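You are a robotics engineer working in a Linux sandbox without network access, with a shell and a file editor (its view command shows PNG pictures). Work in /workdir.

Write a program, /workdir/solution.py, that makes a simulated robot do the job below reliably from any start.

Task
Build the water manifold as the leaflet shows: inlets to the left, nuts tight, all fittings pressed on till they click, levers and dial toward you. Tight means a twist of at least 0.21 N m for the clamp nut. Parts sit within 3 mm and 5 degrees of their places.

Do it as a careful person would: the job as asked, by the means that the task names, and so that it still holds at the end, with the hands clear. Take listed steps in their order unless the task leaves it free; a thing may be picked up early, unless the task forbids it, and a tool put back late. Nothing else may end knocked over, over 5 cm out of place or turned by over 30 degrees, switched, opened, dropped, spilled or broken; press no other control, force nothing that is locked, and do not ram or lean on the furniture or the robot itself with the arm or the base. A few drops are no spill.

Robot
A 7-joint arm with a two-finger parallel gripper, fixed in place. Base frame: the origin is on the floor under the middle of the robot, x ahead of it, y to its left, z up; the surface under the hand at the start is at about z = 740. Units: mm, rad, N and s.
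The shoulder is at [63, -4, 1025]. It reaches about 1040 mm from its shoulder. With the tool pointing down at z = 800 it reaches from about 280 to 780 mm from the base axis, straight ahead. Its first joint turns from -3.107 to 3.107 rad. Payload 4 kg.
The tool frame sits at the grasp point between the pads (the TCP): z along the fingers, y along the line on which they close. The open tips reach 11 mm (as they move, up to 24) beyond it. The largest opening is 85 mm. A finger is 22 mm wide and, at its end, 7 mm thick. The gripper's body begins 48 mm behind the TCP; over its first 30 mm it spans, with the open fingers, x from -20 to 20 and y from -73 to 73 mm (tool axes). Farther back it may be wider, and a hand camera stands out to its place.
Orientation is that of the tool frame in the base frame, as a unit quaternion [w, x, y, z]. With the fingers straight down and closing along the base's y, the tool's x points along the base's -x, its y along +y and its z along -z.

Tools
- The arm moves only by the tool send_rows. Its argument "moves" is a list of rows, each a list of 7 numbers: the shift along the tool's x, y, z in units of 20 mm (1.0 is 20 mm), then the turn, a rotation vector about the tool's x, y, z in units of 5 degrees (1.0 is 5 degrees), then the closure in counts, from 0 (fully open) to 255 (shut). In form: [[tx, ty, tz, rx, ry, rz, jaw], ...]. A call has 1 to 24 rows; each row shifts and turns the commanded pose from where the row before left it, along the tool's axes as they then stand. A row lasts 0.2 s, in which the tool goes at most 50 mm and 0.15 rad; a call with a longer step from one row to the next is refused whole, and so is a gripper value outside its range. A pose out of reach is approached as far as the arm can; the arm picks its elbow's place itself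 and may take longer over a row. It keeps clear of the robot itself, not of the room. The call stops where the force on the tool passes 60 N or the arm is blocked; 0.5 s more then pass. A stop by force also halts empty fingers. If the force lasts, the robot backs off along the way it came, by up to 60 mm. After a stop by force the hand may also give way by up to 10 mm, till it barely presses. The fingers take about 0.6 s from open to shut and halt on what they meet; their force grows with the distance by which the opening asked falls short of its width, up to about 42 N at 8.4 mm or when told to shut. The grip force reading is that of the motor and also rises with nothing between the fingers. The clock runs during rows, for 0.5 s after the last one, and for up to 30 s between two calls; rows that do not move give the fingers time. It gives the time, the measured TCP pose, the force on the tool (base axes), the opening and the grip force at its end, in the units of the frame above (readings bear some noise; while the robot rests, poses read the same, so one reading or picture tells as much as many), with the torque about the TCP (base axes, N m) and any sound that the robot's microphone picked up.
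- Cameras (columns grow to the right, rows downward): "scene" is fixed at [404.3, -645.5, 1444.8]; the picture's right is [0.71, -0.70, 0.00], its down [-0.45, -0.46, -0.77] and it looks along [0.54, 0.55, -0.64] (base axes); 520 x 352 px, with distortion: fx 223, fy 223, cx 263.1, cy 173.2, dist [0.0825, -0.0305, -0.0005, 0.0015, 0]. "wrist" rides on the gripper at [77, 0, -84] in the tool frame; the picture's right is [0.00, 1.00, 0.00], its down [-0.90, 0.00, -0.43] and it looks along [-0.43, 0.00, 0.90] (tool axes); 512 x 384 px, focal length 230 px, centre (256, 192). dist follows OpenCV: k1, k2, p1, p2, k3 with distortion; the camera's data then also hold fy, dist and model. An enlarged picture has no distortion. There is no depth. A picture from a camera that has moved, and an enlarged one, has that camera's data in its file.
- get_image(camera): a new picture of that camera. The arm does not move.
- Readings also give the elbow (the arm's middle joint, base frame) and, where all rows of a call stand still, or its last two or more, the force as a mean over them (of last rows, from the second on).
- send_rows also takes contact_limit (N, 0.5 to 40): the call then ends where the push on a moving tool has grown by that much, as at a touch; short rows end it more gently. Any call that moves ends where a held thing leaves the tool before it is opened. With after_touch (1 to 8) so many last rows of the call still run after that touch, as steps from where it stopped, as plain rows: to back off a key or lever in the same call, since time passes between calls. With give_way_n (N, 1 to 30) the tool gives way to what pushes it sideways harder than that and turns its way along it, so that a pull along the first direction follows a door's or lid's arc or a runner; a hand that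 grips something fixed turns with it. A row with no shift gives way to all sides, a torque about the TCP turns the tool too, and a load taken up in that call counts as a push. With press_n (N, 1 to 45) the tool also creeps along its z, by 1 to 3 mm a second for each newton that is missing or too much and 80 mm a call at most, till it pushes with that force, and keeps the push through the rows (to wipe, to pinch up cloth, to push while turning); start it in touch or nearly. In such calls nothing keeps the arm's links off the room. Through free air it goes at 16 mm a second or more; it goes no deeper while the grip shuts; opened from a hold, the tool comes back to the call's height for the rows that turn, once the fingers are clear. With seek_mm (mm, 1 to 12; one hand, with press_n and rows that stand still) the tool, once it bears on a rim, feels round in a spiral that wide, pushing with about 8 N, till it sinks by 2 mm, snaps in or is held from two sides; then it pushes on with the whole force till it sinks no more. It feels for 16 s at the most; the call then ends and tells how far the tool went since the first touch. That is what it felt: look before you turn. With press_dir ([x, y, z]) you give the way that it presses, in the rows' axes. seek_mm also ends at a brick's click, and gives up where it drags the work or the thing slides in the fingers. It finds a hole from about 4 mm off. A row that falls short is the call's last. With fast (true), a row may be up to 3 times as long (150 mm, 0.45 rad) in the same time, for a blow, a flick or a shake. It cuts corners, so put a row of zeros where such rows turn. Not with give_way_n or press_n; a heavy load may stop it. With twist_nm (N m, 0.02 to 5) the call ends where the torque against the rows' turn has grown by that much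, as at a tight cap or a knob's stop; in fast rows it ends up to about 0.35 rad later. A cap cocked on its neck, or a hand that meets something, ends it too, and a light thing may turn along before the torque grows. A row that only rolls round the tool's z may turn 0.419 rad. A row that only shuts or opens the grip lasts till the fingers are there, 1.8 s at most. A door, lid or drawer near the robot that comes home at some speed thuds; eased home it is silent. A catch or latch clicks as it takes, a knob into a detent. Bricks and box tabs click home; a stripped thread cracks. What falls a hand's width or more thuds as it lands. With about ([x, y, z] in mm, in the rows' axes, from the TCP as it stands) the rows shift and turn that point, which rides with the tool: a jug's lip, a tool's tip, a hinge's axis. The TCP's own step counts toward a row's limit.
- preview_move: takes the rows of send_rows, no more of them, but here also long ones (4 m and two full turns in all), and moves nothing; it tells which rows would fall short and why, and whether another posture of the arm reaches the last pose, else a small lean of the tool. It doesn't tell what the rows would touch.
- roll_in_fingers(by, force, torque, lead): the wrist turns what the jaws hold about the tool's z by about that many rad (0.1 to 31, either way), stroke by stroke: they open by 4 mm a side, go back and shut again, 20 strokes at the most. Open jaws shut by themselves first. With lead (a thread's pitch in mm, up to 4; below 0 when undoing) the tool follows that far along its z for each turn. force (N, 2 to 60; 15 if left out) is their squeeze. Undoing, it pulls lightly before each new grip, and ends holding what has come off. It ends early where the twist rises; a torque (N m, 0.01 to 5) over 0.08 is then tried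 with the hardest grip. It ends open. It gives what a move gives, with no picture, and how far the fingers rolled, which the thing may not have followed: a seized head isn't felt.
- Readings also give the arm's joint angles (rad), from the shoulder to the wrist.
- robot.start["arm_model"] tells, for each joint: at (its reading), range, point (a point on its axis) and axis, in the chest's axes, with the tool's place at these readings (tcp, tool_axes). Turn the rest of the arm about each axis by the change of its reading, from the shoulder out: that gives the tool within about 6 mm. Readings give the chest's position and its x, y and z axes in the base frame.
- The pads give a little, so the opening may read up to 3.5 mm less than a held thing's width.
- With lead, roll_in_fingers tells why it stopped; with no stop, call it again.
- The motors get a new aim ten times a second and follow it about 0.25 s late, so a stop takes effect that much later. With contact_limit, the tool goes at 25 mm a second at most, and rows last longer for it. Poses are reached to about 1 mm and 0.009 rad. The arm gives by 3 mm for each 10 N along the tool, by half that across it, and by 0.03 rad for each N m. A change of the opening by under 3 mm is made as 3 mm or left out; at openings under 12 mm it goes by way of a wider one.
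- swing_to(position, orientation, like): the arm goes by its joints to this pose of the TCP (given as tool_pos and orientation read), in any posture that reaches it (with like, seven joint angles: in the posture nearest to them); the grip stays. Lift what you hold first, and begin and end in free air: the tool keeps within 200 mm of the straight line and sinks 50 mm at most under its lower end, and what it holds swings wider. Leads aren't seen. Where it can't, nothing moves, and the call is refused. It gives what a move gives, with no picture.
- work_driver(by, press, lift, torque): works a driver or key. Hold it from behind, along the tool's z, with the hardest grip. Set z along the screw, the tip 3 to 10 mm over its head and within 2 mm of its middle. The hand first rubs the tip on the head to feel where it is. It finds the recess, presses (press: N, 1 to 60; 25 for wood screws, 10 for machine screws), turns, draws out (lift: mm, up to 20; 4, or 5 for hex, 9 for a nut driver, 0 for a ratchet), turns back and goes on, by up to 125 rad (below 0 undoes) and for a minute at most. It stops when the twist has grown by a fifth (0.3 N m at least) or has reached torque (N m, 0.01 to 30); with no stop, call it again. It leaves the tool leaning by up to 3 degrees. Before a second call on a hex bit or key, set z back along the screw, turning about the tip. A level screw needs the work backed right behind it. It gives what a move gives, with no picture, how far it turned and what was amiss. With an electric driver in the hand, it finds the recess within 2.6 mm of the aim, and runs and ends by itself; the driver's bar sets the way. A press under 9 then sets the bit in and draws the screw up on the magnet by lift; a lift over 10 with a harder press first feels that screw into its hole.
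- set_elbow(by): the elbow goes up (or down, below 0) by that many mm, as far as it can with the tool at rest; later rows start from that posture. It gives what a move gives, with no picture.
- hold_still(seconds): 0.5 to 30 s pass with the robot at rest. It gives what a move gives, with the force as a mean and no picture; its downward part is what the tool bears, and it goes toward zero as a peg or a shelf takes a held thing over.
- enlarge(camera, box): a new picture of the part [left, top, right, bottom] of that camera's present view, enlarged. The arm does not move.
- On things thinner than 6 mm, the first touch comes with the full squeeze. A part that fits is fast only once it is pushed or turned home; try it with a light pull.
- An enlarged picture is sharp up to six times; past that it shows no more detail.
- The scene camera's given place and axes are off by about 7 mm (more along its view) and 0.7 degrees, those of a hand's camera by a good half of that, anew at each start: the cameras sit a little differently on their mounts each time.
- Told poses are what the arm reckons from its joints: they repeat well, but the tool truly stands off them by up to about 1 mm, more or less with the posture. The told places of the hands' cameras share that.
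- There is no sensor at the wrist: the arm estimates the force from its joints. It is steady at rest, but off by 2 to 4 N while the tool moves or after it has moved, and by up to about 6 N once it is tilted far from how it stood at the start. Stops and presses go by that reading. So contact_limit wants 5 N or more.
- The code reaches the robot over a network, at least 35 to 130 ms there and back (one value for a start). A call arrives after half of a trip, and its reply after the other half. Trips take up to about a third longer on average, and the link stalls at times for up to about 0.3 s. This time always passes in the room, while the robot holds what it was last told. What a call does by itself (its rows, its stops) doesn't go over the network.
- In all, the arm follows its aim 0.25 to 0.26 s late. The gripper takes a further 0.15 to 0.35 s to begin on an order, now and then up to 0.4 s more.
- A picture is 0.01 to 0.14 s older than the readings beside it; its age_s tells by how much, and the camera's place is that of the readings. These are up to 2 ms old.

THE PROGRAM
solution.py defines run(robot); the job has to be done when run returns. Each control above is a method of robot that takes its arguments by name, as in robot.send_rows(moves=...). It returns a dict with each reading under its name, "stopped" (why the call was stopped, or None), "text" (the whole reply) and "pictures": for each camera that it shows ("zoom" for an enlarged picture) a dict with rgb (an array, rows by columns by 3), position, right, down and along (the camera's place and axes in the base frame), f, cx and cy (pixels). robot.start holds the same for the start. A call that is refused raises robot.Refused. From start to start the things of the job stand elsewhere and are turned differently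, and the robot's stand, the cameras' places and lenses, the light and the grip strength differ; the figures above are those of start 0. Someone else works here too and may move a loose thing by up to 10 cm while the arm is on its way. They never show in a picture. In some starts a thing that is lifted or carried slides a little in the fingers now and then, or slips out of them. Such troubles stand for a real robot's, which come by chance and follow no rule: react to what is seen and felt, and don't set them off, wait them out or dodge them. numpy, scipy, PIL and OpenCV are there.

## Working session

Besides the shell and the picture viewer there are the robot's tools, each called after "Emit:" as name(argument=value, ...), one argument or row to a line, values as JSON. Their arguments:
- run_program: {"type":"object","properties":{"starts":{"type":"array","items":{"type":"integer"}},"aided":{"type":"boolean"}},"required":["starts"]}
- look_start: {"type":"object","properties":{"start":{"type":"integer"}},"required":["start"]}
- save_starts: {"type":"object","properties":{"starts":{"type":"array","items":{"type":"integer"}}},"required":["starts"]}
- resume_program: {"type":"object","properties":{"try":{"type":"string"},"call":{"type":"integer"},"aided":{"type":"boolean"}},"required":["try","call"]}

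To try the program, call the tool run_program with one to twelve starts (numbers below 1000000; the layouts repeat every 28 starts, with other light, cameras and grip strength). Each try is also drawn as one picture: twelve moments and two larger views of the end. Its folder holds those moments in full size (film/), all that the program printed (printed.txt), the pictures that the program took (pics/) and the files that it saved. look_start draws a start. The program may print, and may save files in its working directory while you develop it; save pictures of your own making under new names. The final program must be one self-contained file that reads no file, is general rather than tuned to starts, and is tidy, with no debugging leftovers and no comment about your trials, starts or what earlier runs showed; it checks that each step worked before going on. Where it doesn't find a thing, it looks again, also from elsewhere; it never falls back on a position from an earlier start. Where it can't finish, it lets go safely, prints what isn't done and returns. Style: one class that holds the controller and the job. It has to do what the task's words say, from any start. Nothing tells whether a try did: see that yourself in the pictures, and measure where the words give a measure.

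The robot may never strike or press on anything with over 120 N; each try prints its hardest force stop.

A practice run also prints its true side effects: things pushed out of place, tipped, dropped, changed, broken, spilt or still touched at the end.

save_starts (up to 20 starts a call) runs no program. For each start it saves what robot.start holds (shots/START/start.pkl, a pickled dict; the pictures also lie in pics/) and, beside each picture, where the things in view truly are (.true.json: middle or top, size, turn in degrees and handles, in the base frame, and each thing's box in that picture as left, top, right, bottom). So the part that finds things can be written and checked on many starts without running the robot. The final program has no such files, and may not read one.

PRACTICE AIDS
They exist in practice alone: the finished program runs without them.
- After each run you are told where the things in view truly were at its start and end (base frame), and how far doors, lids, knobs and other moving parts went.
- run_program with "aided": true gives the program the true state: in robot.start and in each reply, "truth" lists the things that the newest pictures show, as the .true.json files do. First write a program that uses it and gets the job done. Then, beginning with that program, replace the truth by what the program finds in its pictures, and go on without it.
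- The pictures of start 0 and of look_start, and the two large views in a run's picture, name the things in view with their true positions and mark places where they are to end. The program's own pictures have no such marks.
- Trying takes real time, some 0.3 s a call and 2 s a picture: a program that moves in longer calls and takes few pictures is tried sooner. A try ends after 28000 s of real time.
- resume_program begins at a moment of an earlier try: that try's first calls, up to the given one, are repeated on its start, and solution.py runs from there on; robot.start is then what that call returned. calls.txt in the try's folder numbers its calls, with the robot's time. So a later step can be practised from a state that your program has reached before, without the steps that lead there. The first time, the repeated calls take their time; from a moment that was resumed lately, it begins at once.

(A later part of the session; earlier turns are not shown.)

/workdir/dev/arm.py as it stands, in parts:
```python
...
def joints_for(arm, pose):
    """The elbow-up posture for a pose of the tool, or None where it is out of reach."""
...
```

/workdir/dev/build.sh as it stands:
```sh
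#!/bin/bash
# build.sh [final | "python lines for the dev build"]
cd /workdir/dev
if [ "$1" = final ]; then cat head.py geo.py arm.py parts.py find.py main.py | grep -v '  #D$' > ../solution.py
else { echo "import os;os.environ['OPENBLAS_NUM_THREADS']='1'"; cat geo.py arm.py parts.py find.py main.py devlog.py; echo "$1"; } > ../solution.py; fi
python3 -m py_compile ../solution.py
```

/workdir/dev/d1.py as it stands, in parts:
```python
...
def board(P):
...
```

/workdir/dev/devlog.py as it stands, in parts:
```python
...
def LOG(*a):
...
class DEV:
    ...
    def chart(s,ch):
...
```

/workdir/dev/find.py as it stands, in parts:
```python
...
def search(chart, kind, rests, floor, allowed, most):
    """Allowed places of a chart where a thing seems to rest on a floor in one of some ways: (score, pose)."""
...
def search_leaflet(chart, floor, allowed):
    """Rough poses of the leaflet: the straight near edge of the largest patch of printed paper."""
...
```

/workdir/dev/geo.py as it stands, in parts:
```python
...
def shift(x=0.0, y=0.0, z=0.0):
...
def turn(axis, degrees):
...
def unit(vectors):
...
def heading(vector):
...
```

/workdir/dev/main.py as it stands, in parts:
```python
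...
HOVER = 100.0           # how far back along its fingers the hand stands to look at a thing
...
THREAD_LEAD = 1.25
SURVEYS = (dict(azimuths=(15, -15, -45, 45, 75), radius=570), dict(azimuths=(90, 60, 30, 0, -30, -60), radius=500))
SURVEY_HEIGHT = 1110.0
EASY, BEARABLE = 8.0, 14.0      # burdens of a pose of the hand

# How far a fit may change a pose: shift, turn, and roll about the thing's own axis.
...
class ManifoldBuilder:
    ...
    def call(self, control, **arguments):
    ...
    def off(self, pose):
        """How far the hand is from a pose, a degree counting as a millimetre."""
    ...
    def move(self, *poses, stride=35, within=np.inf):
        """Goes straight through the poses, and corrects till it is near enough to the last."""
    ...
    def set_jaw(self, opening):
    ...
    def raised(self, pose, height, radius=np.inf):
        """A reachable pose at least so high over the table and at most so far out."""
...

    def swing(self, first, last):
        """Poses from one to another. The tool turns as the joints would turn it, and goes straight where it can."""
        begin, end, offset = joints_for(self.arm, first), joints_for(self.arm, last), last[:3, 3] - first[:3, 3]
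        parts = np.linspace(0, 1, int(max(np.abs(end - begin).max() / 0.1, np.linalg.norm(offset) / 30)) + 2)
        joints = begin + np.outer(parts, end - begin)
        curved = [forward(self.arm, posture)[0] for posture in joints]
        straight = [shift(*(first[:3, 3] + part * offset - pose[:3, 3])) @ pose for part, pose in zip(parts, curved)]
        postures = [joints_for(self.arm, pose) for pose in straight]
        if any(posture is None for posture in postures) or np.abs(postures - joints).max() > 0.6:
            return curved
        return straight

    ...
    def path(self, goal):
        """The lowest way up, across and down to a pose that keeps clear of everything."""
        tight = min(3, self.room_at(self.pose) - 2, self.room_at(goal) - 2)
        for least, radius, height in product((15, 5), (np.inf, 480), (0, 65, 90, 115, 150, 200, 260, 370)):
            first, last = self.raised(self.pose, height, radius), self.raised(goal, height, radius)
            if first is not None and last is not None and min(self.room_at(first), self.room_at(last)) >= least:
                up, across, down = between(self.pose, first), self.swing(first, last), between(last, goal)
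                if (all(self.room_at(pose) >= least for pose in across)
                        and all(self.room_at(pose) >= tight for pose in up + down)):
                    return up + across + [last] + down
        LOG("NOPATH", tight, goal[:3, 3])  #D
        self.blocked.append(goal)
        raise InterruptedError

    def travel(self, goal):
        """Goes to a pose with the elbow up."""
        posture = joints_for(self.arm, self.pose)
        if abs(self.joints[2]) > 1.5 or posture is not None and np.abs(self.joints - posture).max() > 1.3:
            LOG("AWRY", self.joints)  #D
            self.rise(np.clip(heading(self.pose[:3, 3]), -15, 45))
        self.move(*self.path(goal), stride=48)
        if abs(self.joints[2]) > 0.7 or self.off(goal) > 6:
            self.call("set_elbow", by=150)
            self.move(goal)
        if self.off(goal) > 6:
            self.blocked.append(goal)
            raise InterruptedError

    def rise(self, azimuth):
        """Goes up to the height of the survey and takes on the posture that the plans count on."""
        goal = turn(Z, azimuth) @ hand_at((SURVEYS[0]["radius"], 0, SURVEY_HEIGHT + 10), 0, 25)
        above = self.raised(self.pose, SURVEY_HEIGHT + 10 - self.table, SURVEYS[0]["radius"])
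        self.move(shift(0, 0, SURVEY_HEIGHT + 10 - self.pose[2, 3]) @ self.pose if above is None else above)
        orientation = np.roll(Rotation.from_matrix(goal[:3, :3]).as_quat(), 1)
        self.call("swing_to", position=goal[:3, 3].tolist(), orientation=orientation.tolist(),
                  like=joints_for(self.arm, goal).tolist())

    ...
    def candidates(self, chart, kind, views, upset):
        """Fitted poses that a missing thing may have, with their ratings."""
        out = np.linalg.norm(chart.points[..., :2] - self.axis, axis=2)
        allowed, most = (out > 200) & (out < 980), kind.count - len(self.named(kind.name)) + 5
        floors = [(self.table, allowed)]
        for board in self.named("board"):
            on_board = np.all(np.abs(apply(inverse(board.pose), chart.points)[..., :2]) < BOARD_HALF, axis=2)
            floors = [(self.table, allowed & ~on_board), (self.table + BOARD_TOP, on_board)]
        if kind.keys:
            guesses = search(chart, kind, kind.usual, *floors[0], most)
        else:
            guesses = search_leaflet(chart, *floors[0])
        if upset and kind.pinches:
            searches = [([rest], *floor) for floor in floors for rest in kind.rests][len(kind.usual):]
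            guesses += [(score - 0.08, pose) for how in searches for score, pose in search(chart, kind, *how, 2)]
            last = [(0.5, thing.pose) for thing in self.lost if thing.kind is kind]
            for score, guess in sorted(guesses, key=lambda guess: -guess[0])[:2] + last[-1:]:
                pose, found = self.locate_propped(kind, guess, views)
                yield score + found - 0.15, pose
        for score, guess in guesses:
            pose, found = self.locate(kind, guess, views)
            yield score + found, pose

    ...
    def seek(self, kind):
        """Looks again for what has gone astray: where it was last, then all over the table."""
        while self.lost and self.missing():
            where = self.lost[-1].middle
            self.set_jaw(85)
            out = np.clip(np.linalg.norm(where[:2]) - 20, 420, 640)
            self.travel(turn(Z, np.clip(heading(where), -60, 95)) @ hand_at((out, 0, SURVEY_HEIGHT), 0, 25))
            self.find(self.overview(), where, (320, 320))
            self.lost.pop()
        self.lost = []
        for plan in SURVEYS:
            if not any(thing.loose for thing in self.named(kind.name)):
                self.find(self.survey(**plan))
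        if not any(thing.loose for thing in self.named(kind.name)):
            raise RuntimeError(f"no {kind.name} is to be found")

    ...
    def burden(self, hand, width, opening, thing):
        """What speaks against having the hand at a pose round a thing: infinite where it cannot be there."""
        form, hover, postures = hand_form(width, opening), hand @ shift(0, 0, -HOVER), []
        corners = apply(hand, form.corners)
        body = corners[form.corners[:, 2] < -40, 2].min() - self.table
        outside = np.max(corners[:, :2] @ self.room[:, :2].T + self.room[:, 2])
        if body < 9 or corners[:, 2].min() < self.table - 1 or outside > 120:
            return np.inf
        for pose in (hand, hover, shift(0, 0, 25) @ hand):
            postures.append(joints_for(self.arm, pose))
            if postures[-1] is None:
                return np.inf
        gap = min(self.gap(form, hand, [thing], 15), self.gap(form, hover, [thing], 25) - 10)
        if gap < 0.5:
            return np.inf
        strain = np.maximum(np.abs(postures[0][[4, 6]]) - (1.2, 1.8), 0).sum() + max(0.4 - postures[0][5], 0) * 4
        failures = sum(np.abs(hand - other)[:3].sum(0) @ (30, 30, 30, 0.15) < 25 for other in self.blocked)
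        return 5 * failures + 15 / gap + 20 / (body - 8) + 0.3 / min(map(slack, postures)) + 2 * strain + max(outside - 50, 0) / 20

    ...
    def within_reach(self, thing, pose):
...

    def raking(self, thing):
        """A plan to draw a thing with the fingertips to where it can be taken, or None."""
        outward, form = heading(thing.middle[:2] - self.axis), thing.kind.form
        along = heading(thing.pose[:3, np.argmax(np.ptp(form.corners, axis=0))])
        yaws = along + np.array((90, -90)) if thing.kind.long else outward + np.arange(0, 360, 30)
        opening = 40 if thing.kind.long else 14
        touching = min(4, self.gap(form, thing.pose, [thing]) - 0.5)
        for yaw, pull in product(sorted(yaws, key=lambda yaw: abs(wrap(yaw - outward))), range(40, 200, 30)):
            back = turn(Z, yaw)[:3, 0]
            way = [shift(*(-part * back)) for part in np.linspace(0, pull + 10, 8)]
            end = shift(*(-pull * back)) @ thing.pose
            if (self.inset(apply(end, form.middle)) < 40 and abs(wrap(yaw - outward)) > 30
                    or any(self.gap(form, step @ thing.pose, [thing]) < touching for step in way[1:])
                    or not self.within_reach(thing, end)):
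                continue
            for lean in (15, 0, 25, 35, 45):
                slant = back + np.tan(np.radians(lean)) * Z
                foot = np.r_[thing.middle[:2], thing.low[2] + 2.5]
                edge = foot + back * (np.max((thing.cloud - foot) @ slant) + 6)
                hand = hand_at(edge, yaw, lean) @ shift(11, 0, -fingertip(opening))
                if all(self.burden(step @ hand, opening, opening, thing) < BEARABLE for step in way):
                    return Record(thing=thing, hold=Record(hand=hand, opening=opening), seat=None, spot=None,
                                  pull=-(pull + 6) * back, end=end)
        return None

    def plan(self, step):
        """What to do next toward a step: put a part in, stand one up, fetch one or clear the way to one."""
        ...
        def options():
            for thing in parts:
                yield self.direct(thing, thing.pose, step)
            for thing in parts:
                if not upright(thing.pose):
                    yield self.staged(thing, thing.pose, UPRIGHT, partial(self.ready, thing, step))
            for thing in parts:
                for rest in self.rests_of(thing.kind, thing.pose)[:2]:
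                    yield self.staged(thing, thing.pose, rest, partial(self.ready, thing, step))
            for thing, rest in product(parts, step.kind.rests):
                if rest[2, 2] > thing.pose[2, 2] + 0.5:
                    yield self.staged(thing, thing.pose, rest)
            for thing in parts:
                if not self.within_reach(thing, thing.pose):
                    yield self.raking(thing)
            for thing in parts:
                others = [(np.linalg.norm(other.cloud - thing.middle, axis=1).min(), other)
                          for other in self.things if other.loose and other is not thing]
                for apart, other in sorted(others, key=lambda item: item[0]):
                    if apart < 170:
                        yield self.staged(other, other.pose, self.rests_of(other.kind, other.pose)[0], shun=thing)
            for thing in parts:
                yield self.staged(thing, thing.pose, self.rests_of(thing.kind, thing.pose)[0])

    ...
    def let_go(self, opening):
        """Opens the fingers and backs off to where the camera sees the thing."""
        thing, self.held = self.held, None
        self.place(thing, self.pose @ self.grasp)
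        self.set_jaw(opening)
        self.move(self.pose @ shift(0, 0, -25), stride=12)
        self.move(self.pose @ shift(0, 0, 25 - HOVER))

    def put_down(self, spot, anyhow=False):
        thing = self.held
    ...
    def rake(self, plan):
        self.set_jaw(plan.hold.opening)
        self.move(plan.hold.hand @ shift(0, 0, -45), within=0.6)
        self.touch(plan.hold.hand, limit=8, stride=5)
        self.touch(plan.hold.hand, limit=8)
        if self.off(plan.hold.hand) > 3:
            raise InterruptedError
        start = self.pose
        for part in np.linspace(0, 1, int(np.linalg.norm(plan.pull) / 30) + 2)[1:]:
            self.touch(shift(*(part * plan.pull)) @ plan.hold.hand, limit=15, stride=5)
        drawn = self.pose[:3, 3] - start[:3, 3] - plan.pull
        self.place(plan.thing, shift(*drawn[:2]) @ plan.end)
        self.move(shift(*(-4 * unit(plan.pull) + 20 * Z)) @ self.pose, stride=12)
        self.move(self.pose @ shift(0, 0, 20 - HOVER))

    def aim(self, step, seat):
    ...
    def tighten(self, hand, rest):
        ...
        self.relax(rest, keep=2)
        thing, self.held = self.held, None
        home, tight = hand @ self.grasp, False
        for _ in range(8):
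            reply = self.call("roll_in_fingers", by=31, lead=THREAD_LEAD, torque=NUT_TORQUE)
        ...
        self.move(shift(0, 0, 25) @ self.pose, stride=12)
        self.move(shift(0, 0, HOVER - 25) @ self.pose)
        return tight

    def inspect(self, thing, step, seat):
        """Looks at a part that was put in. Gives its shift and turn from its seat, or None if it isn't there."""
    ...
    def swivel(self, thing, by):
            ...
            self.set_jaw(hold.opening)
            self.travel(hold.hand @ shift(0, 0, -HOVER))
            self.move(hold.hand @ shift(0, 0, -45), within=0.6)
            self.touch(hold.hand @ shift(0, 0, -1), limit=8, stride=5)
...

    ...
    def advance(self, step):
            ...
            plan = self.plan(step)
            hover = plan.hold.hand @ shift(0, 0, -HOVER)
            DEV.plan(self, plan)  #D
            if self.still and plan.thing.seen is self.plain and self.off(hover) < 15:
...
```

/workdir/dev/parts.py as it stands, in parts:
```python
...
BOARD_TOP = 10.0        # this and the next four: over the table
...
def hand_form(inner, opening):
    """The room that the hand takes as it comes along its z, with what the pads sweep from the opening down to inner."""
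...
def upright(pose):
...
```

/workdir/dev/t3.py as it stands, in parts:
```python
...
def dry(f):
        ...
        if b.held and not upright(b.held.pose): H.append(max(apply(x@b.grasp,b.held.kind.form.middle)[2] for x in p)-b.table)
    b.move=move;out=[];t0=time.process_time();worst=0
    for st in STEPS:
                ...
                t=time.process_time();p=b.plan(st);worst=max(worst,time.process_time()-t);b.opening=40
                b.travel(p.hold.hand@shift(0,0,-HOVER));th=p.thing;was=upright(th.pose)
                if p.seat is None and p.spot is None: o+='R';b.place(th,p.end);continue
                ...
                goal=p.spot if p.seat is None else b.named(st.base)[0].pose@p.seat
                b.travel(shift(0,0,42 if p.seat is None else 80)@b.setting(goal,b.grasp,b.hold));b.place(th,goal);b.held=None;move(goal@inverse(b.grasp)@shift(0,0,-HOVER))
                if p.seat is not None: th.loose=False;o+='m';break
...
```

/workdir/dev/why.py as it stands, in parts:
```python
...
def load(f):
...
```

```bash
cd /workdir; cat dev/find.py; ls runs/028_start24 runs/028_start24/fits; python3 - <<'E'
import json,glob
import numpy as np
for s in range(28):
    for f in (f'shots/{s}/pics/000_scene.true.json',):
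        j=json.load(open(f))
        if s==0: print([t.get('name') for t in (j if isinstance(j,list) else j.get('things',[]))] or j.keys())
E
```

```text
# ---------------------------------------------------------------- finding things on the table

def likeness(chart, paint):
    """How much each cell of a chart looks like a paint, from 0 to 1."""
    light, colour, cell = chart.tones[..., 0], chart.tones[..., 1:], chart.cell
    strength = np.linalg.norm(colour, axis=2)
    grey = np.clip((0.09 - strength) / 0.04, 0, 1)
    if paint == "black":
        dark = np.clip((-0.4 - light) / 0.3, 0, 1) * np.clip((0.16 - strength) / 0.06, 0, 1)
        wide = cv2.morphologyEx((dark > 0.5).astype(np.uint8), cv2.MORPH_OPEN, np.ones((int(52 / cell),) * 2))
        return dark * (cv2.dilate(wide, np.ones((int(40 / cell),) * 2)) == 0)
    if paint == "hole":
        return np.clip((ndimage.grey_closing(light, int(13 / cell) | 1) - light - 0.15) / 0.3, 0, 1)
    if paint == "paper":
        busy = cv2.blur(np.linalg.norm(chart.edges, axis=2), (int(30 / cell),) * 2)
        white = cv2.blur(np.clip(light / 0.12, 0, 1) * grey, (int(30 / cell),) * 2)
        return np.clip((busy - 0.15) / 0.15, 0, 1) * np.clip(white / 0.3, 0, 1)
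    if paint == "white":
        coarse = cv2.resize(light, None, fx=cell / 8, fy=cell / 8, interpolation=cv2.INTER_AREA)
        around = cv2.resize(ndimage.median_filter(coarse, 9), light.shape[::-1])
        return np.clip((light - around - 0.02) / 0.1, 0, 1) * grey
    wanted = TONES[PAINT[paint], 1:]
    along = colour @ unit(wanted)
    vivid = np.clip(along / np.linalg.norm(wanted) / 0.25 - 0.8, 0, 1)
    return vivid * np.clip((along / (strength + 1e-6) - 0.84) / 0.08, 0, 1)


def grain(tones):
    """Two maps that hold the direction of edges as a doubled angle; faint edges count less."""
    weighed = tones * np.float32((0.5, 1, 1))
    dx, dy = (cv2.Sobel(weighed, cv2.CV_32F, *order, ksize=1, scale=0.5) for order in ((1, 0), (0, 1)))
    xx, yy, xy = (cv2.transform(term, np.ones((1, 3))) for term in (dx * dx, dy * dy, dx * dy))
    total = xx + yy + 0.015 ** 2
    return cv2.merge([(xx - yy) / total, 2 * xy / total])


def chart_of(views, middle, half, cell=2.0):
    """Lays pictures flat on a level rectangle round a point; each cell comes from the one that shows it best."""
    xs, ys = (np.arange(middle[k] - half[k], middle[k] + half[k], cell) for k in (0, 1))
    points = np.stack(np.meshgrid(xs, ys, [middle[2]]), -1)[:, :, 0]
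    cells = points.shape[:2]
    chart = Record(points=points, cell=cell, tones=np.zeros((*cells, 3), np.float32), paints={},
                   edges=np.zeros((*cells, 2), np.float32), source=np.full(cells, -1),
                   eyes=[view.pose[:3, 3] for view in views])
    best = np.zeros(cells)
    for index, view in enumerate(views):
        local = apply(inverse(view.pose), points)
        worth = shown(view, local) * view.f * (view.pose[2, 3] - middle[2]) ** 2 / np.linalg.norm(local, axis=2) ** 3
        better = worth > best
        if better.any():
            blur = 0.4 * cell * np.median(view.f / local[better, 2])
            tones = sample(cv2.GaussianBlur(view.tones, (0, 0), blur), project(view, local))
            chart.tones[better], chart.edges[better] = tones[better], grain(tones)[better]
            best[better], chart.source[better] = worth[better], index
    chart.free = chart.source >= 0
    return chart


def flatten(corners, eye, corner, cell):
    """Where points fall on a chart as seen from an eye, in sixteenths of a cell."""
    flat = eye[:2] + (corners - eye)[:, :2] * (eye[2] - corner[2]) / np.maximum(eye[2] - corners[:, 2:], 20)
    return np.round((flat - corner[:2]) / cell * 16).astype(np.int32)


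def cover(chart, solids, pose):
    """Strikes the cells that a known thing takes up off a chart."""
    for index, eye in enumerate(chart.eyes):
        mask = np.zeros(chart.free.shape, np.uint8)
        for _, corners in solids:
            hull = cv2.convexHull(flatten(apply(pose, corners), eye, chart.points[0, 0], chart.cell))
            cv2.fillConvexPoly(mask, hull, 1, cv2.LINE_8, 4)
        chart.free &= (cv2.dilate(mask, np.ones((5, 5))) == 0) | (chart.source != index)


def sketch(form, pose, eye, corner, size, cell):
    """Paints a shape as a chart would show it from an eye. Gives the paints and their tones."""
    paints, shade = np.zeros((size, size), np.uint8), np.zeros((size, size), np.float32)
    solids = [(paint, apply(pose, corners)) for paint, corners in form.solids]
    solids.sort(key=lambda solid: (round(solid[1][:, 2].mean()), -np.linalg.norm(solid[1].mean(0) - eye)))
    for paint, corners in solids:
        marks = flatten(corners, eye, corner, cell)
        hull = cv2.convexHull(marks)
        cv2.fillConvexPoly(paints, hull, paint, cv2.LINE_8, 4)
        cv2.fillConvexPoly(shade, hull, -0.3, cv2.LINE_8, 4)
        axis = corners[len(corners) // 2:].mean(0) - corners[:len(corners) // 2].mean(0)
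        if axis[2] > 0.95 * np.linalg.norm(axis):
            cv2.fillConvexPoly(shade, marks[len(marks) // 2:], 0.3, cv2.LINE_8, 4)
    tones = TONES.astype(np.float32)[paints]
    tones[..., 0] += shade
    return paints, tones


def template_of(kind, paints, tones, cell):
    """Weights that rate a piece of a chart: the key paints inside and not round them, and edges along the outline."""
    layers, ring = [], np.ones((2 * int(np.ceil(5 / cell)) + 1,) * 2, np.uint8)
    for paint, weight in kind.keys.items():
        inside = (paints == PAINT[paint]).astype(np.uint8)
        around = cv2.dilate(inside, ring) - inside
        layers.append(weight * (inside / max(inside.sum(), 1) - 0.7 * around / max(around.sum(), 1)))
    edges = grain(cv2.GaussianBlur(tones, (0, 0), 0.5))
    edges *= (1 - sum(kind.keys.values())) / max(np.linalg.norm(edges, axis=2).sum(), 1)
    return np.dstack(layers + [edges]).astype(np.float32)


def search(chart, kind, rests, floor, allowed, most):
    """Allowed places of a chart where a thing seems to rest on a floor in one of some ways: (score, pose)."""
    for paint in kind.keys:
        if paint not in chart.paints:
            chart.paints[paint] = likeness(chart, paint).astype(np.float32)
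    thin = max(1, round(kind.form.radius / 45 / chart.cell))
    features = np.dstack([chart.paints[paint] for paint in kind.keys] + [chart.edges]) * chart.free[..., None]
    features = cv2.blur(features, (thin | 1,) * 2)[::thin, ::thin]
    cell, points, source = chart.cell * thin, chart.points[::thin, ::thin], chart.source[::thin, ::thin]
    rim = int((np.linalg.norm(kind.form.corners, axis=1).max() + 12) / cell)
    size, window = 2 * rim + 1, (rim // 2 | 1,) * 2
    pieces = sliding_window_view(np.pad(features, ((rim, rim), (rim, rim), (0, 0))), (size, size, features.shape[2]))

    def templates(poses, at, eye):
        corner = at - (rim * cell, rim * cell, 0)
        drawn = (sketch(kind.form, shift(*at[:2], floor) @ pose, eye, corner, size, cell) for pose in poses)
        return np.array([template_of(kind, paints, tones, cell) for paints, tones in drawn])

    def rate(cells, bank):
        flat, batches = bank.reshape(len(bank), -1).T, np.array_split(cells, len(cells) // 100 + 1)
        return np.vstack([pieces[batch[:, 0], batch[:, 1]].reshape(len(batch), len(flat)) @ flat for batch in batches])

    step, trials = min(12.0, np.degrees(2 * cell / kind.form.radius)), []
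    for rest in rests:
        period = kind.period if abs(rest[2, 2]) > 0.9 else 360
        trials += [turn(Z, yaw) @ rest for yaw in np.linspace(0, period, int(np.ceil(period / step)), endpoint=False)]
    bank = templates(trials, points[0, 0], points[0, 0] + 450 * Z)
    usual = cv2.blur((bank[-1, ..., 0] > 0).astype(np.float32), window)[rim, rim]
    hopeful = allowed[::thin, ::thin] & (source >= 0) & (cv2.blur(features[..., 0], window) > 0.3 * usual)
    cells = np.argwhere(hopeful)
    cells = cells[cells.sum(1) % 2 == 0]
    scores, found = rate(cells, bank), []
    rough = scores.max(1)
    while len(found) < most and np.any(rough > 0.2):
        peak = np.argmax(rough)
        rough[np.linalg.norm(cells - cells[peak], axis=1) < max(22, 0.3 * kind.form.radius) / cell] = 0
        likely, at = [trials[index] for index in np.argsort(-scores[peak])[:14]], tuple(cells[peak])
        near = np.clip(cells[peak] + np.argwhere(np.ones((11, 11))) - 5, 0, np.array(hopeful.shape) - 1)
        exact = rate(near, templates(likely, points[at], chart.eyes[source[at]]))
        where, which = np.unravel_index(np.argmax(exact), exact.shape)
        found.append((float(exact.max()), shift(*points[tuple(near[where])][:2], floor) @ likely[which]))
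    return found


def search_leaflet(chart, floor, allowed):
    """Rough poses of the leaflet: the straight near edge of the largest patch of printed paper."""
    paper = ((likeness(chart, "paper") > 0.5) & chart.free & allowed).astype(np.uint8)
    for operation, width in ((cv2.MORPH_OPEN, 10), (cv2.MORPH_CLOSE, 70), (cv2.MORPH_OPEN, 50)):
        disc = cv2.getStructuringElement(cv2.MORPH_ELLIPSE, (int(width / chart.cell) | 1,) * 2)
        paper = cv2.morphologyEx(paper, operation, disc)
    count, labels, sizes, _ = cv2.connectedComponentsWithStats(paper)
    found = []
    for label in 1 + np.argsort(-sizes[1:count, cv2.CC_STAT_AREA])[:2]:
        points, edges = chart.points[labels == label], []
        for yaw in heading(points.mean(0)) + np.arange(-60, 61):
            depth, along, _ = (points @ turn(Z, yaw)[:3, :3]).T
            for front in np.percentile(depth, (0.5, 2, 5)):
                step = np.sum(np.sign(depth - front) * (np.abs(depth - front) < 14))
                edges.append((step, yaw, front, np.percentile(along[depth < front + 45], (1, 99)).mean()))
        _, yaw, front, along = max(edges)
        score = 0.7 * min(1.0, max(edges)[0] * chart.cell ** 2 / (14 * 380))
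        if score > 0.3:
            found += [(score, turn(Z, yaw) @ shift(front + 4, along + aside, floor)) for aside in range(-72, 73, 18)]
    return found
runs/028_start24:
calls.txt
chart1.jpg
film
film.png
fits
log.txt
pics
printed.txt
rec.pkl
solution.py

runs/028_start24/fits:
0025_001_board_56.jpg
0025_002_board_35.jpg
0025_003_board_33.jpg
0025_004_board_13.jpg
0025_005_board_13.jpg
0025_006_board_21.jpg
0025_007_redbar_63.jpg
0025_008_redbar_44.jpg
0025_009_redbar_62.jpg
0025_010_redbar_33.jpg
0025_011_redbar_34.jpg
0025_012_redbar_27.jpg
0025_013_bluebar_49.jpg
0025_014_bluebar_46.jpg
0025_015_bluebar_35.jpg
0025_016_bluebar_29.jpg
0025_017_bluebar_31.jpg
0025_018_bluebar_28.jpg
0025_019_leaflet_41.jpg
0025_020_leaflet_37.jpg
0025_021_leaflet_38.jpg
0025_022_leaflet_46.jpg
0025_023_leaflet_61.jpg
0025_024_leaflet_61.jpg
0025_025_leaflet_52.jpg
0025_026_leaflet_46.jpg
0025_027_leaflet_39.jpg
0025_028_leaflet_38.jpg
0025_029_leaflet_40.jpg
0025_030_leaflet_40.jpg
0025_031_leaflet_79.jpg
0025_032_leaflet_79.jpg
0025_033_leaflet_79.jpg
0025_034_leaflet_76.jpg
0025_035_leaflet_76.jpg
0025_036_leaflet_75.jpg
['red manifold bar', 'blue manifold bar', 'clamp strap', 'clamp strap', 'red push-fit valve', 'red push-fit valve', 'white stop cap', 'red push-fit valve', 'red push-fit valve', 'white stop cap', 'blue push-fit valve', 'blue push-fit valve', 'blue push-fit valve', 'pressure gauge', 'blue push-fit valve', 'blue push-fit valve']
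```

View /workdir/runs/028_start24/chart1.jpg

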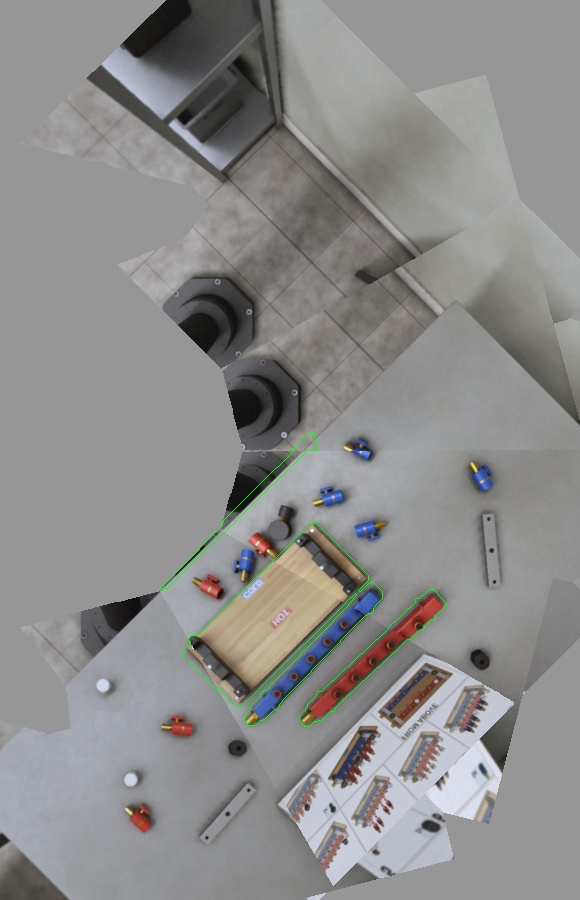

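```bash
cd /workdir; python3 - <<'E'
import sys;sys.path.insert(0,'dev');from ed import *
sub('main.py',[
('''            floors = [(self.table, allowed & ~on_board), (self.table + BOARD_TOP, on_board)]
        if kind.keys:
            guesses = search(chart, kind, kind.usual, *floors[0], most)
        else:
            guesses = search_leaflet(chart, *floors[0])
''','''            floors = [(self.table, allowed & ~on_board), (self.table + BOARD_TOP, on_board)]
            allowed = allowed & (out > np.linalg.norm(board.middle[:2] - self.axis))
        if kind.keys:
            guesses = search(chart, kind, kind.usual, *floors[0], most)
        else:
            guesses = search_leaflet(chart, self.table, allowed)
'''),
("azimuths=(90, 60, 30, 0, -30, -60)","azimuths=(-60, -30, 0, 25, 50, 75)"),
("np.clip(heading(where), -60, 95)","np.clip(heading(where), -60, 75)"),
('''        """The lowest way up, across and down to a pose that keeps clear of everything."""''',
 '''        """The lowest way up, across and down to a pose that keeps clear of everything, or None."""'''),
('''        LOG("NOPATH", tight, goal[:3, 3])  #D
        self.blocked.append(goal)
        raise InterruptedError
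''','''        LOG("NOPATH", tight, goal[:3, 3])  #D
        return None
'''),
('''        if abs(self.joints[2]) > 1.5 or posture is not None and np.abs(self.joints - posture).max() > 1.3:
            LOG("AWRY", self.joints)  #D
            self.rise(np.clip(heading(self.pose[:3, 3]), -15, 45))
        self.move(*self.path(goal), stride=48)
        if abs(self.joints[2]) > 0.7 or self.off(goal) > 6:
            self.call("set_elbow", by=150)
            self.move(goal)
''','''        awry = abs(self.joints[2]) > 1.5 or posture is not None and np.abs(self.joints - posture).max() > 1.3
        way = None if awry else self.path(goal)
        if way is None:
            LOG("AWRY", self.joints)  #D
            self.rise(np.clip(heading(self.pose[:3, 3]), -15, 45))
            way = self.path(goal)
        if way is not None:
            self.move(*way, stride=48)
            if abs(self.joints[2]) > 0.7 or self.off(goal) > 6:
                self.call("set_elbow", by=150)
                self.move(goal)
'''),
('''        above = self.raised(self.pose, SURVEY_HEIGHT + 10 - self.table, SURVEYS[0]["radius"])
        self.move(shift(0, 0, SURVEY_HEIGHT + 10 - self.pose[2, 3]) @ self.pose if above is None else above)
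''','''        above = self.raised(self.pose, CLEAR_HEIGHT, SURVEYS[0]["radius"])
        if above is None:
            above = shift(0, 0, max(0, self.table + CLEAR_HEIGHT - self.pose[2, 3])) @ self.pose
        if self.off(above) > 10:
            self.move(above)
'''),
("SURVEY_HEIGHT = 1110.0\n","SURVEY_HEIGHT = 1110.0\nCLEAR_HEIGHT = 270.0    # over the table: from there the arm may swing by its joints\n"),
('''        home, tight = hand @ self.grasp, False
''','''        home, wrist, tight = hand @ self.grasp, self.joints[6], False
'''),
('''        self.move(shift(0, 0, HOVER - 25) @ self.pose)
        return tight
''','''        self.move(shift(0, 0, HOVER - 25) @ self.pose)
        self.move(*(self.pose @ turn(Z, np.degrees(self.joints[6] - wrist) * part) for part in (0.5, 1)))
        return tight
'''),
])
sub('find.py',[('''        score = 0.7 * min(1.0, max(edges)[0] * chart.cell ** 2 / (14 * 380))
''','''        share = len(points) / sizes[1:count, cv2.CC_STAT_AREA].max()
        score = 0.7 * min(1.0, max(edges)[0] * chart.cell ** 2 / (14 * 380)) * share ** 0.25
''')])
E
dev/build.sh; timeout 300 python3 /tmp/a4.py 2>&1 | tail -12; timeout 500 python3 dev/t3.py /workdir/runs/028_start22/state0.pkl; cat runs/028_start22/log.txt | cut -c1-160 | tail -8
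```

```text
Traceback (most recent call last):
  File "/tmp/a4.py", line 12, in <module>
    try: b.take_stock()
         ~~~~~~~~~~~~^^
  File "<string>", line 1102, in take_stock
  File "<string>", line 905, in rise
  File "<string>", line 773, in call
  File "/tmp/a4.py", line 8, in f
    Rb.i+=1;c,a,r=R[Rb.i];assert c==n,(c,n,Rb.i)
                                 ^^^^
AssertionError: ('send_rows', 'swing_to', 1)
   red bar [491. 578. 762.] 54 [{'ikhover': 24}, {'ikhover': 76, 'ik': 162, 'self': 36, 'ok2': 8, 'ok10': 2, 'ok9': 2, 'ok11': 2}]
028_start22 !RuntimeError('no red b cpu 10 worst 0.0 rows 0 [0. 0. 0. 0.]
#43 68s p20 find gauge ((1.73 94) (0.86 94) (0.86 94))
#43 68s p20 find nut ((1.58 0) (1.48 0) (1.01 0) (0.96 0))
#43 68s p20 find cap ((1.67 0) (1.49 0) (1.02 0) (1.02 0))
#43 68s p20 find strap ((1.67 0) (1.59 0) (1.06 0) (0.83 0))
#43 68s p20 == step 0 red bar cpu 13.51
#43 68s p20 TROUBLE RuntimeError('no red bar can be taken from where it lies') ((tolerant 1724) (do_step 1636) (advance 1602) (plan 1362))
#43 68s p20 TROUBLE RuntimeError('no red bar can be taken from where it lies') ((tolerant 1724) (do_step 1636) (advance 1602) (plan 1362))
#44 89s p20 end
```

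```bash
cd /workdir; python3 - <<'E'
import json,glob
import numpy as np
for s in range(28):
    T={}
    for f in (f'shots/{s}/pics/000_scene.true.json',f'shots/{s}/pics/000_wrist.true.json'):
        j=json.load(open(f));j=j if isinstance(j,list) else j['things']
        for t in j:
            p=t.get('middle') or t.get('top');T[(t['name'],round(p[0]))]=np.hypot(p[0]-60,p[1])
    print(s,'bars',[round(v) for k,v in T.items() if 'bar' in k[0]],'far',sorted([(round(v),k[0][-5:]) for k,v in T.items() if v>760])[::-1],'near',sorted([(round(v),k[0][-5:]) for k,v in T.items() if v<300]))
E
ls runs/*/state0.pkl | tr '\n' ' '
```

```text
runs/023_start0/state0.pkl runs/024_start0/state0.pkl runs/024_start19/state0.pkl runs/025_start1/state0.pkl runs/025_start2/state0.pkl runs/025_start3/state0.pkl runs/025_start4/state0.pkl runs/025_start5/state0.pkl runs/025_start6/state0.pkl runs/026_start1/state0.pkl runs/026_start2/state0.pkl runs/026_start3/state0.pkl runs/026_start4/state0.pkl runs/026_start6/state0.pkl runs/026_start7/state0.pkl runs/026_start8/state0.pkl runs/026_start9/state0.pkl runs/027_start1/state0.pkl runs/027_start10/state0.pkl runs/027_start11/state0.pkl runs/027_start12/state0.pkl runs/027_start13/state0.pkl runs/027_start14/state0.pkl runs/027_start15/state0.pkl runs/027_start16/state0.pkl runs/027_start17/state0.pkl runs/027_start18/state0.pkl runs/027_start6/state0.pkl runs/027_start7/state0.pkl runs/028_start20/state0.pkl runs/028_start21/state0.pkl runs/028_start22/state0.pkl runs/028_start25/state0.pkl Traceback (most recent call last):
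  File "<stdin>", line 8, in <module>
TypeError: 'NoneType' object is not subscriptable
```

```bash
cd /workdir; head -c 500 shots/0/pics/000_scene.true.json; echo; python3 - <<'E'
import json,glob
import numpy as np
for s in range(28):
    T={}
    for f in (f'shots/{s}/pics/000_scene.true.json',f'shots/{s}/pics/000_wrist.true.json'):
        j=json.load(open(f));j=j if isinstance(j,list) else j['things']
        for t in j:
            p=[v for k,v in t.items() if isinstance(v,list) and len(v)==3][0];T[(t['name'],round(p[0]))]=np.hypot(p[0]-60,p[1])
    print(s,'bars',[round(v) for k,v in T.items() if 'bar' in k[0]],'far',sorted([(round(v),k[0][-5:]) for k,v in T.items() if v>760])[::-1],'near',sorted([(round(v),k[0][-5:]) for k,v in T.items() if v<300]))
E
```

```text
{"time_s": 0.0, "things": [{"name": "red manifold bar", "centre": [625.0, 53.0, 762.0], "size": [362.0, 32.0, 45.0], "yaw": -90.0, "tilt": 0, "foot_top_z": [740.0, 785.0], "box": [162, 178, 213, 228]}, {"name": "blue manifold bar", "centre": [568.0, 53.0, 762.0], "size": [362.0, 32.0, 45.0], "yaw": -90.0, "tilt": 0, "foot_top_z": [740.0, 785.0], "box": [150, 183, 200, 238]}, {"name": "clamp strap", "centre": [578.0, 359.0, 745.0], "size": [144.0, 22.0, 10.0], "yaw": -48.0, "tilt": 0, "foot_top_z
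0 bars [567, 511] far [(826, 'valve'), (802, 'valve')] near []
1 bars [615, 558] far [(799, 'strap'), (762, 'strap')] near []
2 bars [631, 573] far [(873, 'valve'), (812, 'strap')] near []
3 bars [567, 500] far [] near [(279, 'p cap'), (300, 'valve')]
4 bars [632, 578] far [(781, 'strap')] near []
5 bars [565, 514] far [] near [(292, 'valve')]
6 bars [689, 633] far [(864, 'valve'), (812, 'strap'), (786, 'p cap'), (779, 'valve'), (763, 'valve')] near []
7 bars [674, 527] far [(845, 'valve')] near []
8 bars [586, 510] far [(800, 'valve')] near [(274, 'valve')]
9 bars [691, 605] far [(833, 'valve'), (824, 'valve'), (788, 'strap'), (768, 'valve')] near []
10 bars [699, 644] far [(813, 'valve'), (770, 'valve')] near []
11 bars [711, 615] far [(881, 'valve'), (852, 'valve'), (805, 'p cap'), (763, 'valve')] near []
12 bars [570, 511] far [(819, 'strap'), (764, 'valve')] near [(288, 'valve')]
13 bars [308, 536] far [(776, 'p cap')] near []
14 bars [605, 545] far [(859, 'strap'), (774, 'valve')] near [(273, 'valve'), (291, 'p cap')]
15 bars [560, 304] far [(877, 'valve'), (769, 'strap')] near []
16 bars [565, 508] far [] near [(272, 'p cap'), (289, 'valve')]
17 bars [570, 517] far [(785, 'gauge'), (761, 'valve')] near [(271, 'p cap')]
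18 bars [629, 576] far [(820, 'gauge'), (811, 'strap')] near []
19 bars [614, 528] far [(789, 'strap')] near [(283, 'valve')]
20 bars [667, 593] far [(833, 'valve'), (792, 'strap')] near []
21 bars [635, 584] far [(819, 'strap'), (807, 'p cap')] near []
22 bars [721, 633] far [(808, 'strap'), (782, 'strap'), (778, 'valve')] near []
23 bars [676, 597] far [(807, 'strap')] near []
24 bars [668, 579] far [(787, 'strap'), (763, 'strap')] near []
25 bars [645, 576] far [(785, 'p cap')] near []
26 bars [635, 578] far [(768, 'valve'), (764, 'gauge')] near []
27 bars [559, 508] far [(767, 'p cap')] near []
```

```bash
cd /workdir; python3 - <<'E'
import sys;sys.path.insert(0,'dev');from ed import *
sub('main.py',[
('''    def swing(self, first, last):''','''    def hover(self, hand):
        """Where the hand stands back to look at what it is to take; a little aside where the reach is short."""
        back, out = hand @ shift(0, 0, -HOVER), unit(np.r_[hand[:2, 3] - self.axis, 0])
        poses = (shift(*(aside * out)) @ back for aside in (0, -15, -30, 15, 30))
        return next((pose for pose in poses if joints_for(self.arm, pose) is not None), back)

    def swing(self, first, last):'''),
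('''        form, hover, postures = hand_form(width, opening), hand @ shift(0, 0, -HOVER), []
''','''        form = hand_form(width, opening)
'''),
('''        for pose in (hand, hover, shift(0, 0, 25) @ hand):
            postures.append(joints_for(self.arm, pose))
            if postures[-1] is None:
                return np.inf
''','''        postures = [joints_for(self.arm, hand)]
        if postures[0] is None:
            return np.inf
        hover = self.hover(hand)
        postures += [joints_for(self.arm, pose) for pose in (hover, hand @ shift(0, 0, -45), shift(0, 0, 25) @ hand)]
        if any(posture is None for posture in postures):
            return np.inf
'''),
('''        self.set_jaw(opening)
        self.move(self.pose @ shift(0, 0, -25), stride=12)
        self.move(self.pose @ shift(0, 0, 25 - HOVER))
''','''        self.set_jaw(opening)
        hover = self.hover(self.pose)
        self.move(self.pose @ shift(0, 0, -40), stride=15)
        self.move(hover)
'''),
('''        self.move(shift(*(-4 * unit(plan.pull) + 20 * Z)) @ self.pose, stride=12)
        self.move(self.pose @ shift(0, 0, 20 - HOVER))
''','''        hover = self.hover(self.pose)
        self.move(shift(*(-4 * unit(plan.pull) + 20 * Z)) @ self.pose, stride=12)
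        self.move(hover)
'''),
("            self.travel(hold.hand @ shift(0, 0, -HOVER))\n","            self.travel(self.hover(hold.hand))\n"),
("            hover = plan.hold.hand @ shift(0, 0, -HOVER)\n","            hover = self.hover(plan.hold.hand)\n"),
('''    def raking(self, thing):
        """A plan to draw a thing with the fingertips to where it can be taken, or None."""''','''    def raking(self, thing, useful):
        """A plan to draw a thing with the fingertips to a useful pose, or None."""'''),
("range(40, 200, 30)):","(40, 70, 20, 100, 130, 160)):"),
("                    or not self.within_reach(thing, end)):","                    or not useful(end)):"),
('''                if not self.within_reach(thing, thing.pose):
                    yield self.raking(thing)
''','''                if not self.within_reach(thing, thing.pose):
                    yield self.raking(thing, partial(self.within_reach, thing))
                elif thing.kind.long and upright(thing.pose):
                    yield self.raking(thing, partial(self.ready, thing, step))
'''),
])
E
sed -i 's/b.travel(p.hold.hand@shift(0,0,-HOVER))/b.travel(b.hover(p.hold.hand))/; s/move(goal@inverse(b.grasp)@shift(0,0,-HOVER))/move(b.hover(goal@inverse(b.grasp)))/' dev/t3.py; grep -n "b.move=move" dev/t3.py | head -2; sed -i 's/    b.move=move;/    b.call=lambda c,**k:(H.append(999),move(pose_of(k["position"],k["orientation"]))) if c=="swing_to" else 0;b.move=move;/; s/if k!=.move.}/if k not in("move","call")}/' dev/t3.py; dev/build.sh; timeout 500 python3 dev/t3.py /workdir/runs/028_start2{2,1}/state0.pkl; nproc; for s in 20 25; do echo "--- $s"; grep 'FORCED\|TROUB\|DROP\| find \|LOST' runs/028_start$s/log.txt | tail -n +11 | sed -E 's/ [0-9]+s p[0-9]+//; s/InterruptedError\(\) .*\((\w+ [0-9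]+)\)\)/T \1/' | cut -c1-110 | head -60; done
```

```text
13:    b.move=move;out=[];t0=time.process_time();worst=0
028_start22 m m fm xRfm m m sm sm sm fsm m m sm sm sm sm Fsm sm cpu 12 worst 0.8 rows 1555 [ 71.  79. 173. 184.]
028_start21 !RuntimeError('no red b cpu 0 worst 0.0 rows 0 [0. 0. 0. 0.]
2
--- 20
#51 FORCED red bar table [418.3 535.2 819.4]
#51 TROUBLE T drop 1721
#57 find red bar ((1.29 0) (1.19 2) (0.98 89))
#92 FORCED blue bar table [408.6 533.9 789.8]
#92 TROUBLE T drop 1721
#98 find blue bar ((1.35 0) (1.31 3) (1.05 90))
#132 FORCED strap table [599.7 386.9 820.6]
#132 TROUBLE T drop 1721
#138 find strap ((1.51 0) (1.34 7) (0.91 0) (0.81 0))
#179 FORCED strap board [375.5 384.1 849.7]
#179 TROUBLE T drop 1721
#185 find strap ((0.91 0) (0.88 6) (0.77 18) (0.76 0))
#210 find strap ((1.08 0) (0.98 0) (0.98 12) (0.98 0))
#210 TROUBLE RuntimeError('no strap can be taken from where it lies') ((tolerant 1724) (do_step 1636) (advance
#225 FORCED nut board [334.9 380.1 852.7]
#225 TROUBLE T drop 1721
#231 find nut ((0.88 89) (0.78 69) (0.74 0) (0.72 28))
#283 find nut ((1.03 89) (1.02 0) (1.01 89) (1.00 0))
#311 find nut ((1.01 89) (0.95 0) (0.92 90) (0.90 0))
#311 TROUBLE RuntimeError('no nut is to be found') ((tolerant 1724) (do_step 1636) (advance 1601) (seek 1135))
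#327 FORCED red valve table [66.7 766.1 817.1]
#327 TROUBLE T drop 1721
#333 find red valve ((1.49 89) (1.36 89) (0.76 90) (0.66 100) (0.65 0) (0.63 0))
#333 find nut ((1.48 90) (1.33 90) (1.10 90) (0.99 76))
#656 FORCED cap board [193.3 450.9 850.7]
#656 TROUBLE T drop 1721
#662 find cap ((0.92 21) (0.73 89) (0.72 0) (0.71 90))
#724 find cap ((1.13 90) (0.98 90) (0.96 0) (0.95 89))
#724 TROUBLE RuntimeError('no cap can be taken from where it lies') ((tolerant 1724) (do_step 1636) (advance 1
#811 FORCED blue valve table [632.0 113.2 799.8]
#811 TROUBLE T drop 1721
#820 find blue valve ((1.46 90) (1.27 91) (0.81 90) (0.69 0) (0.67 102) (0.60 90) (0.57 0))
#896 FORCED blue valve table [659.8 178.1 795.7]
#896 TROUBLE T drop 1721
#902 find blue valve ((1.48 90) (1.34 90) (0.73 90) (0.61 89) (0.55 90) (0.54 0) (0.53 0))
#1001 FORCED blue valve table [576.2 207.3 847.6]
#1001 TROUBLE T drop 1721
#1007 find blue valve ((1.49 90) (1.37 91) (0.80 90) (0.65 93) (0.57 0) (0.55 0) (0.53 90))
#1187 FORCED gauge board [261.9 371.3 907.0]
#1187 TROUBLE T drop 1721
#1193 find gauge ((0.63 0) (0.63 90) (0.51 91))
#1222 find gauge ((0.94 94) (0.91 0) (0.90 94))
#1248 find gauge ((0.89 94) (0.86 0) (0.84 94))
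#1248 TROUBLE RuntimeError('no gauge is to be found') ((tolerant 1724) (do_step 1636) (advance 1601) (seek 113
--- 25
#53 FORCED red bar table [495.1 443.6 850.8]
#53 TROUBLE T drop 1721
#59 find red bar ((1.27 0) (1.18 2) (0.95 0))
#96 FORCED blue bar table [437.4 389.5 850.9]
#96 TROUBLE T drop 1721
#102 find blue bar ((1.34 0) (1.18 0) (0.98 0))
#138 FORCED strap table [169.0 597.7 789.7]
#138 TROUBLE T drop 1721
#144 find strap ((0.82 0) (0.80 3) (0.67 0) (0.67 0))
#194 find strap ((0.95 0) (0.91 0) (0.88 0) (0.83 0))
#220 find strap ((0.98 0) (0.92 0) (0.89 0) (0.81 6))
#220 TROUBLE RuntimeError('no strap is to be found') ((tolerant 1724) (do_step 1636) (advance 1601) (seek 1135
#234 FORCED nut table [653.9 213.2 792.3]
#234 TROUBLE T drop 1721
#240 find nut ((1.76 0) (1.62 0) (0.96 89) (0.92 117))
#240 find strap ((0.50 6) (0.44 0))
#284 TROUBLE T put_down 1410
#301 LOST nut [200.0 600.0 749.4] 0.13 True
#301 find nut ((1.61 90) (1.46 90) (0.97 0) (0.86 7))
#301 find strap ((0.80 0) (0.70 7) (0.67 0) (0.60 6))
#306 find strap ((0.78 4) (0.73 0) (0.69 4) (0.68 0))
#321 FORCED nut board [255.7 399.7 850.5]
#321 TROUBLE T drop 1721
#327 find nut ((0.91 80) (0.61 119) (0.59 89) (0.58 90))
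#327 find strap ((0.99 0) (0.85 6) (0.85 0) (0.76 7))
#354 find nut ((1.23 90) (1.02 89) (0.92 0) (0.84 0))
#354 find strap ((0.95 0) (0.92 0) (0.91 7) (0.83 0))
#354 TROUBLE RuntimeError('no nut can be taken from where it lies') ((tolerant 1724) (do_step 1636) (advance 1
#444 DROP red valve [623.9 114.6 830.4]
#444 TROUBLE T call 780
#452 find red valve ((1.52 90) (1.37 90) (0.82 90) (0.73 100) (0.60 0) (0.53 0))
#452 find strap ((0.77 0) (0.71 6) (0.54 0) (0.47 0))
#458 LOST gauge [721.9 174.2 751.7] 0.63 False
#458 find gauge ((1.42 94) (1.36 94) (1.36 94))
#458 find strap ()
#463 find strap ()
#477 FORCED red valve board [528.3 305.8 883.7]
#477 TROUBLE T drop 1721
#483 find red valve ((1.52 89) (1.35 89) (0.79 90) (0.78 0) (0.71 89) (0.64 105))
#483 find strap ((0.70 6) (0.66 0) (0.66 0) (0.66 6))
#657 TROUBLE T put_down 1410
#672 LOST red valve [180.0 620.0 750.9] 0.23 True
#672 find red valve ((1.62 90) (1.47 90) (1.09 90) (0.92 89) (0.68 0) (0.66 0))
#672 find strap ((0.88 0) (0.76 0) (0.73 0) (0.63 7))
#677 find strap ((0.85 6) (0.84 0) (0.73 6) (0.71 0))
#683 TROUBLE T pick 1376
#692 TROUBLE T pick 1376
#703 TROUBLE T pick 1376
#714 TROUBLE T pick 1376
#723 TROUBLE T pick 1376
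#738 TROUBLE T pick 1376
#757 TROUBLE T put_down 1410
#775 TROUBLE T pick 1376
#889 FORCED cap board [332.3 359.8 851.3]
#889 TROUBLE T drop 1721
#895 find cap ((1.27 90) (1.10 0) (0.95 0) (0.78 89))
#895 find strap ((1.51 0) (1.36 1) (1.09 0) (0.93 0))
#913 TROUBLE RuntimeError('no cap can be taken from where it lies') ((tolerant 1724) (do_step 1636) (advance 1
#993 FORCED blue valve board [294.1 460.5 880.7]
#993 TROUBLE T drop 1721
```

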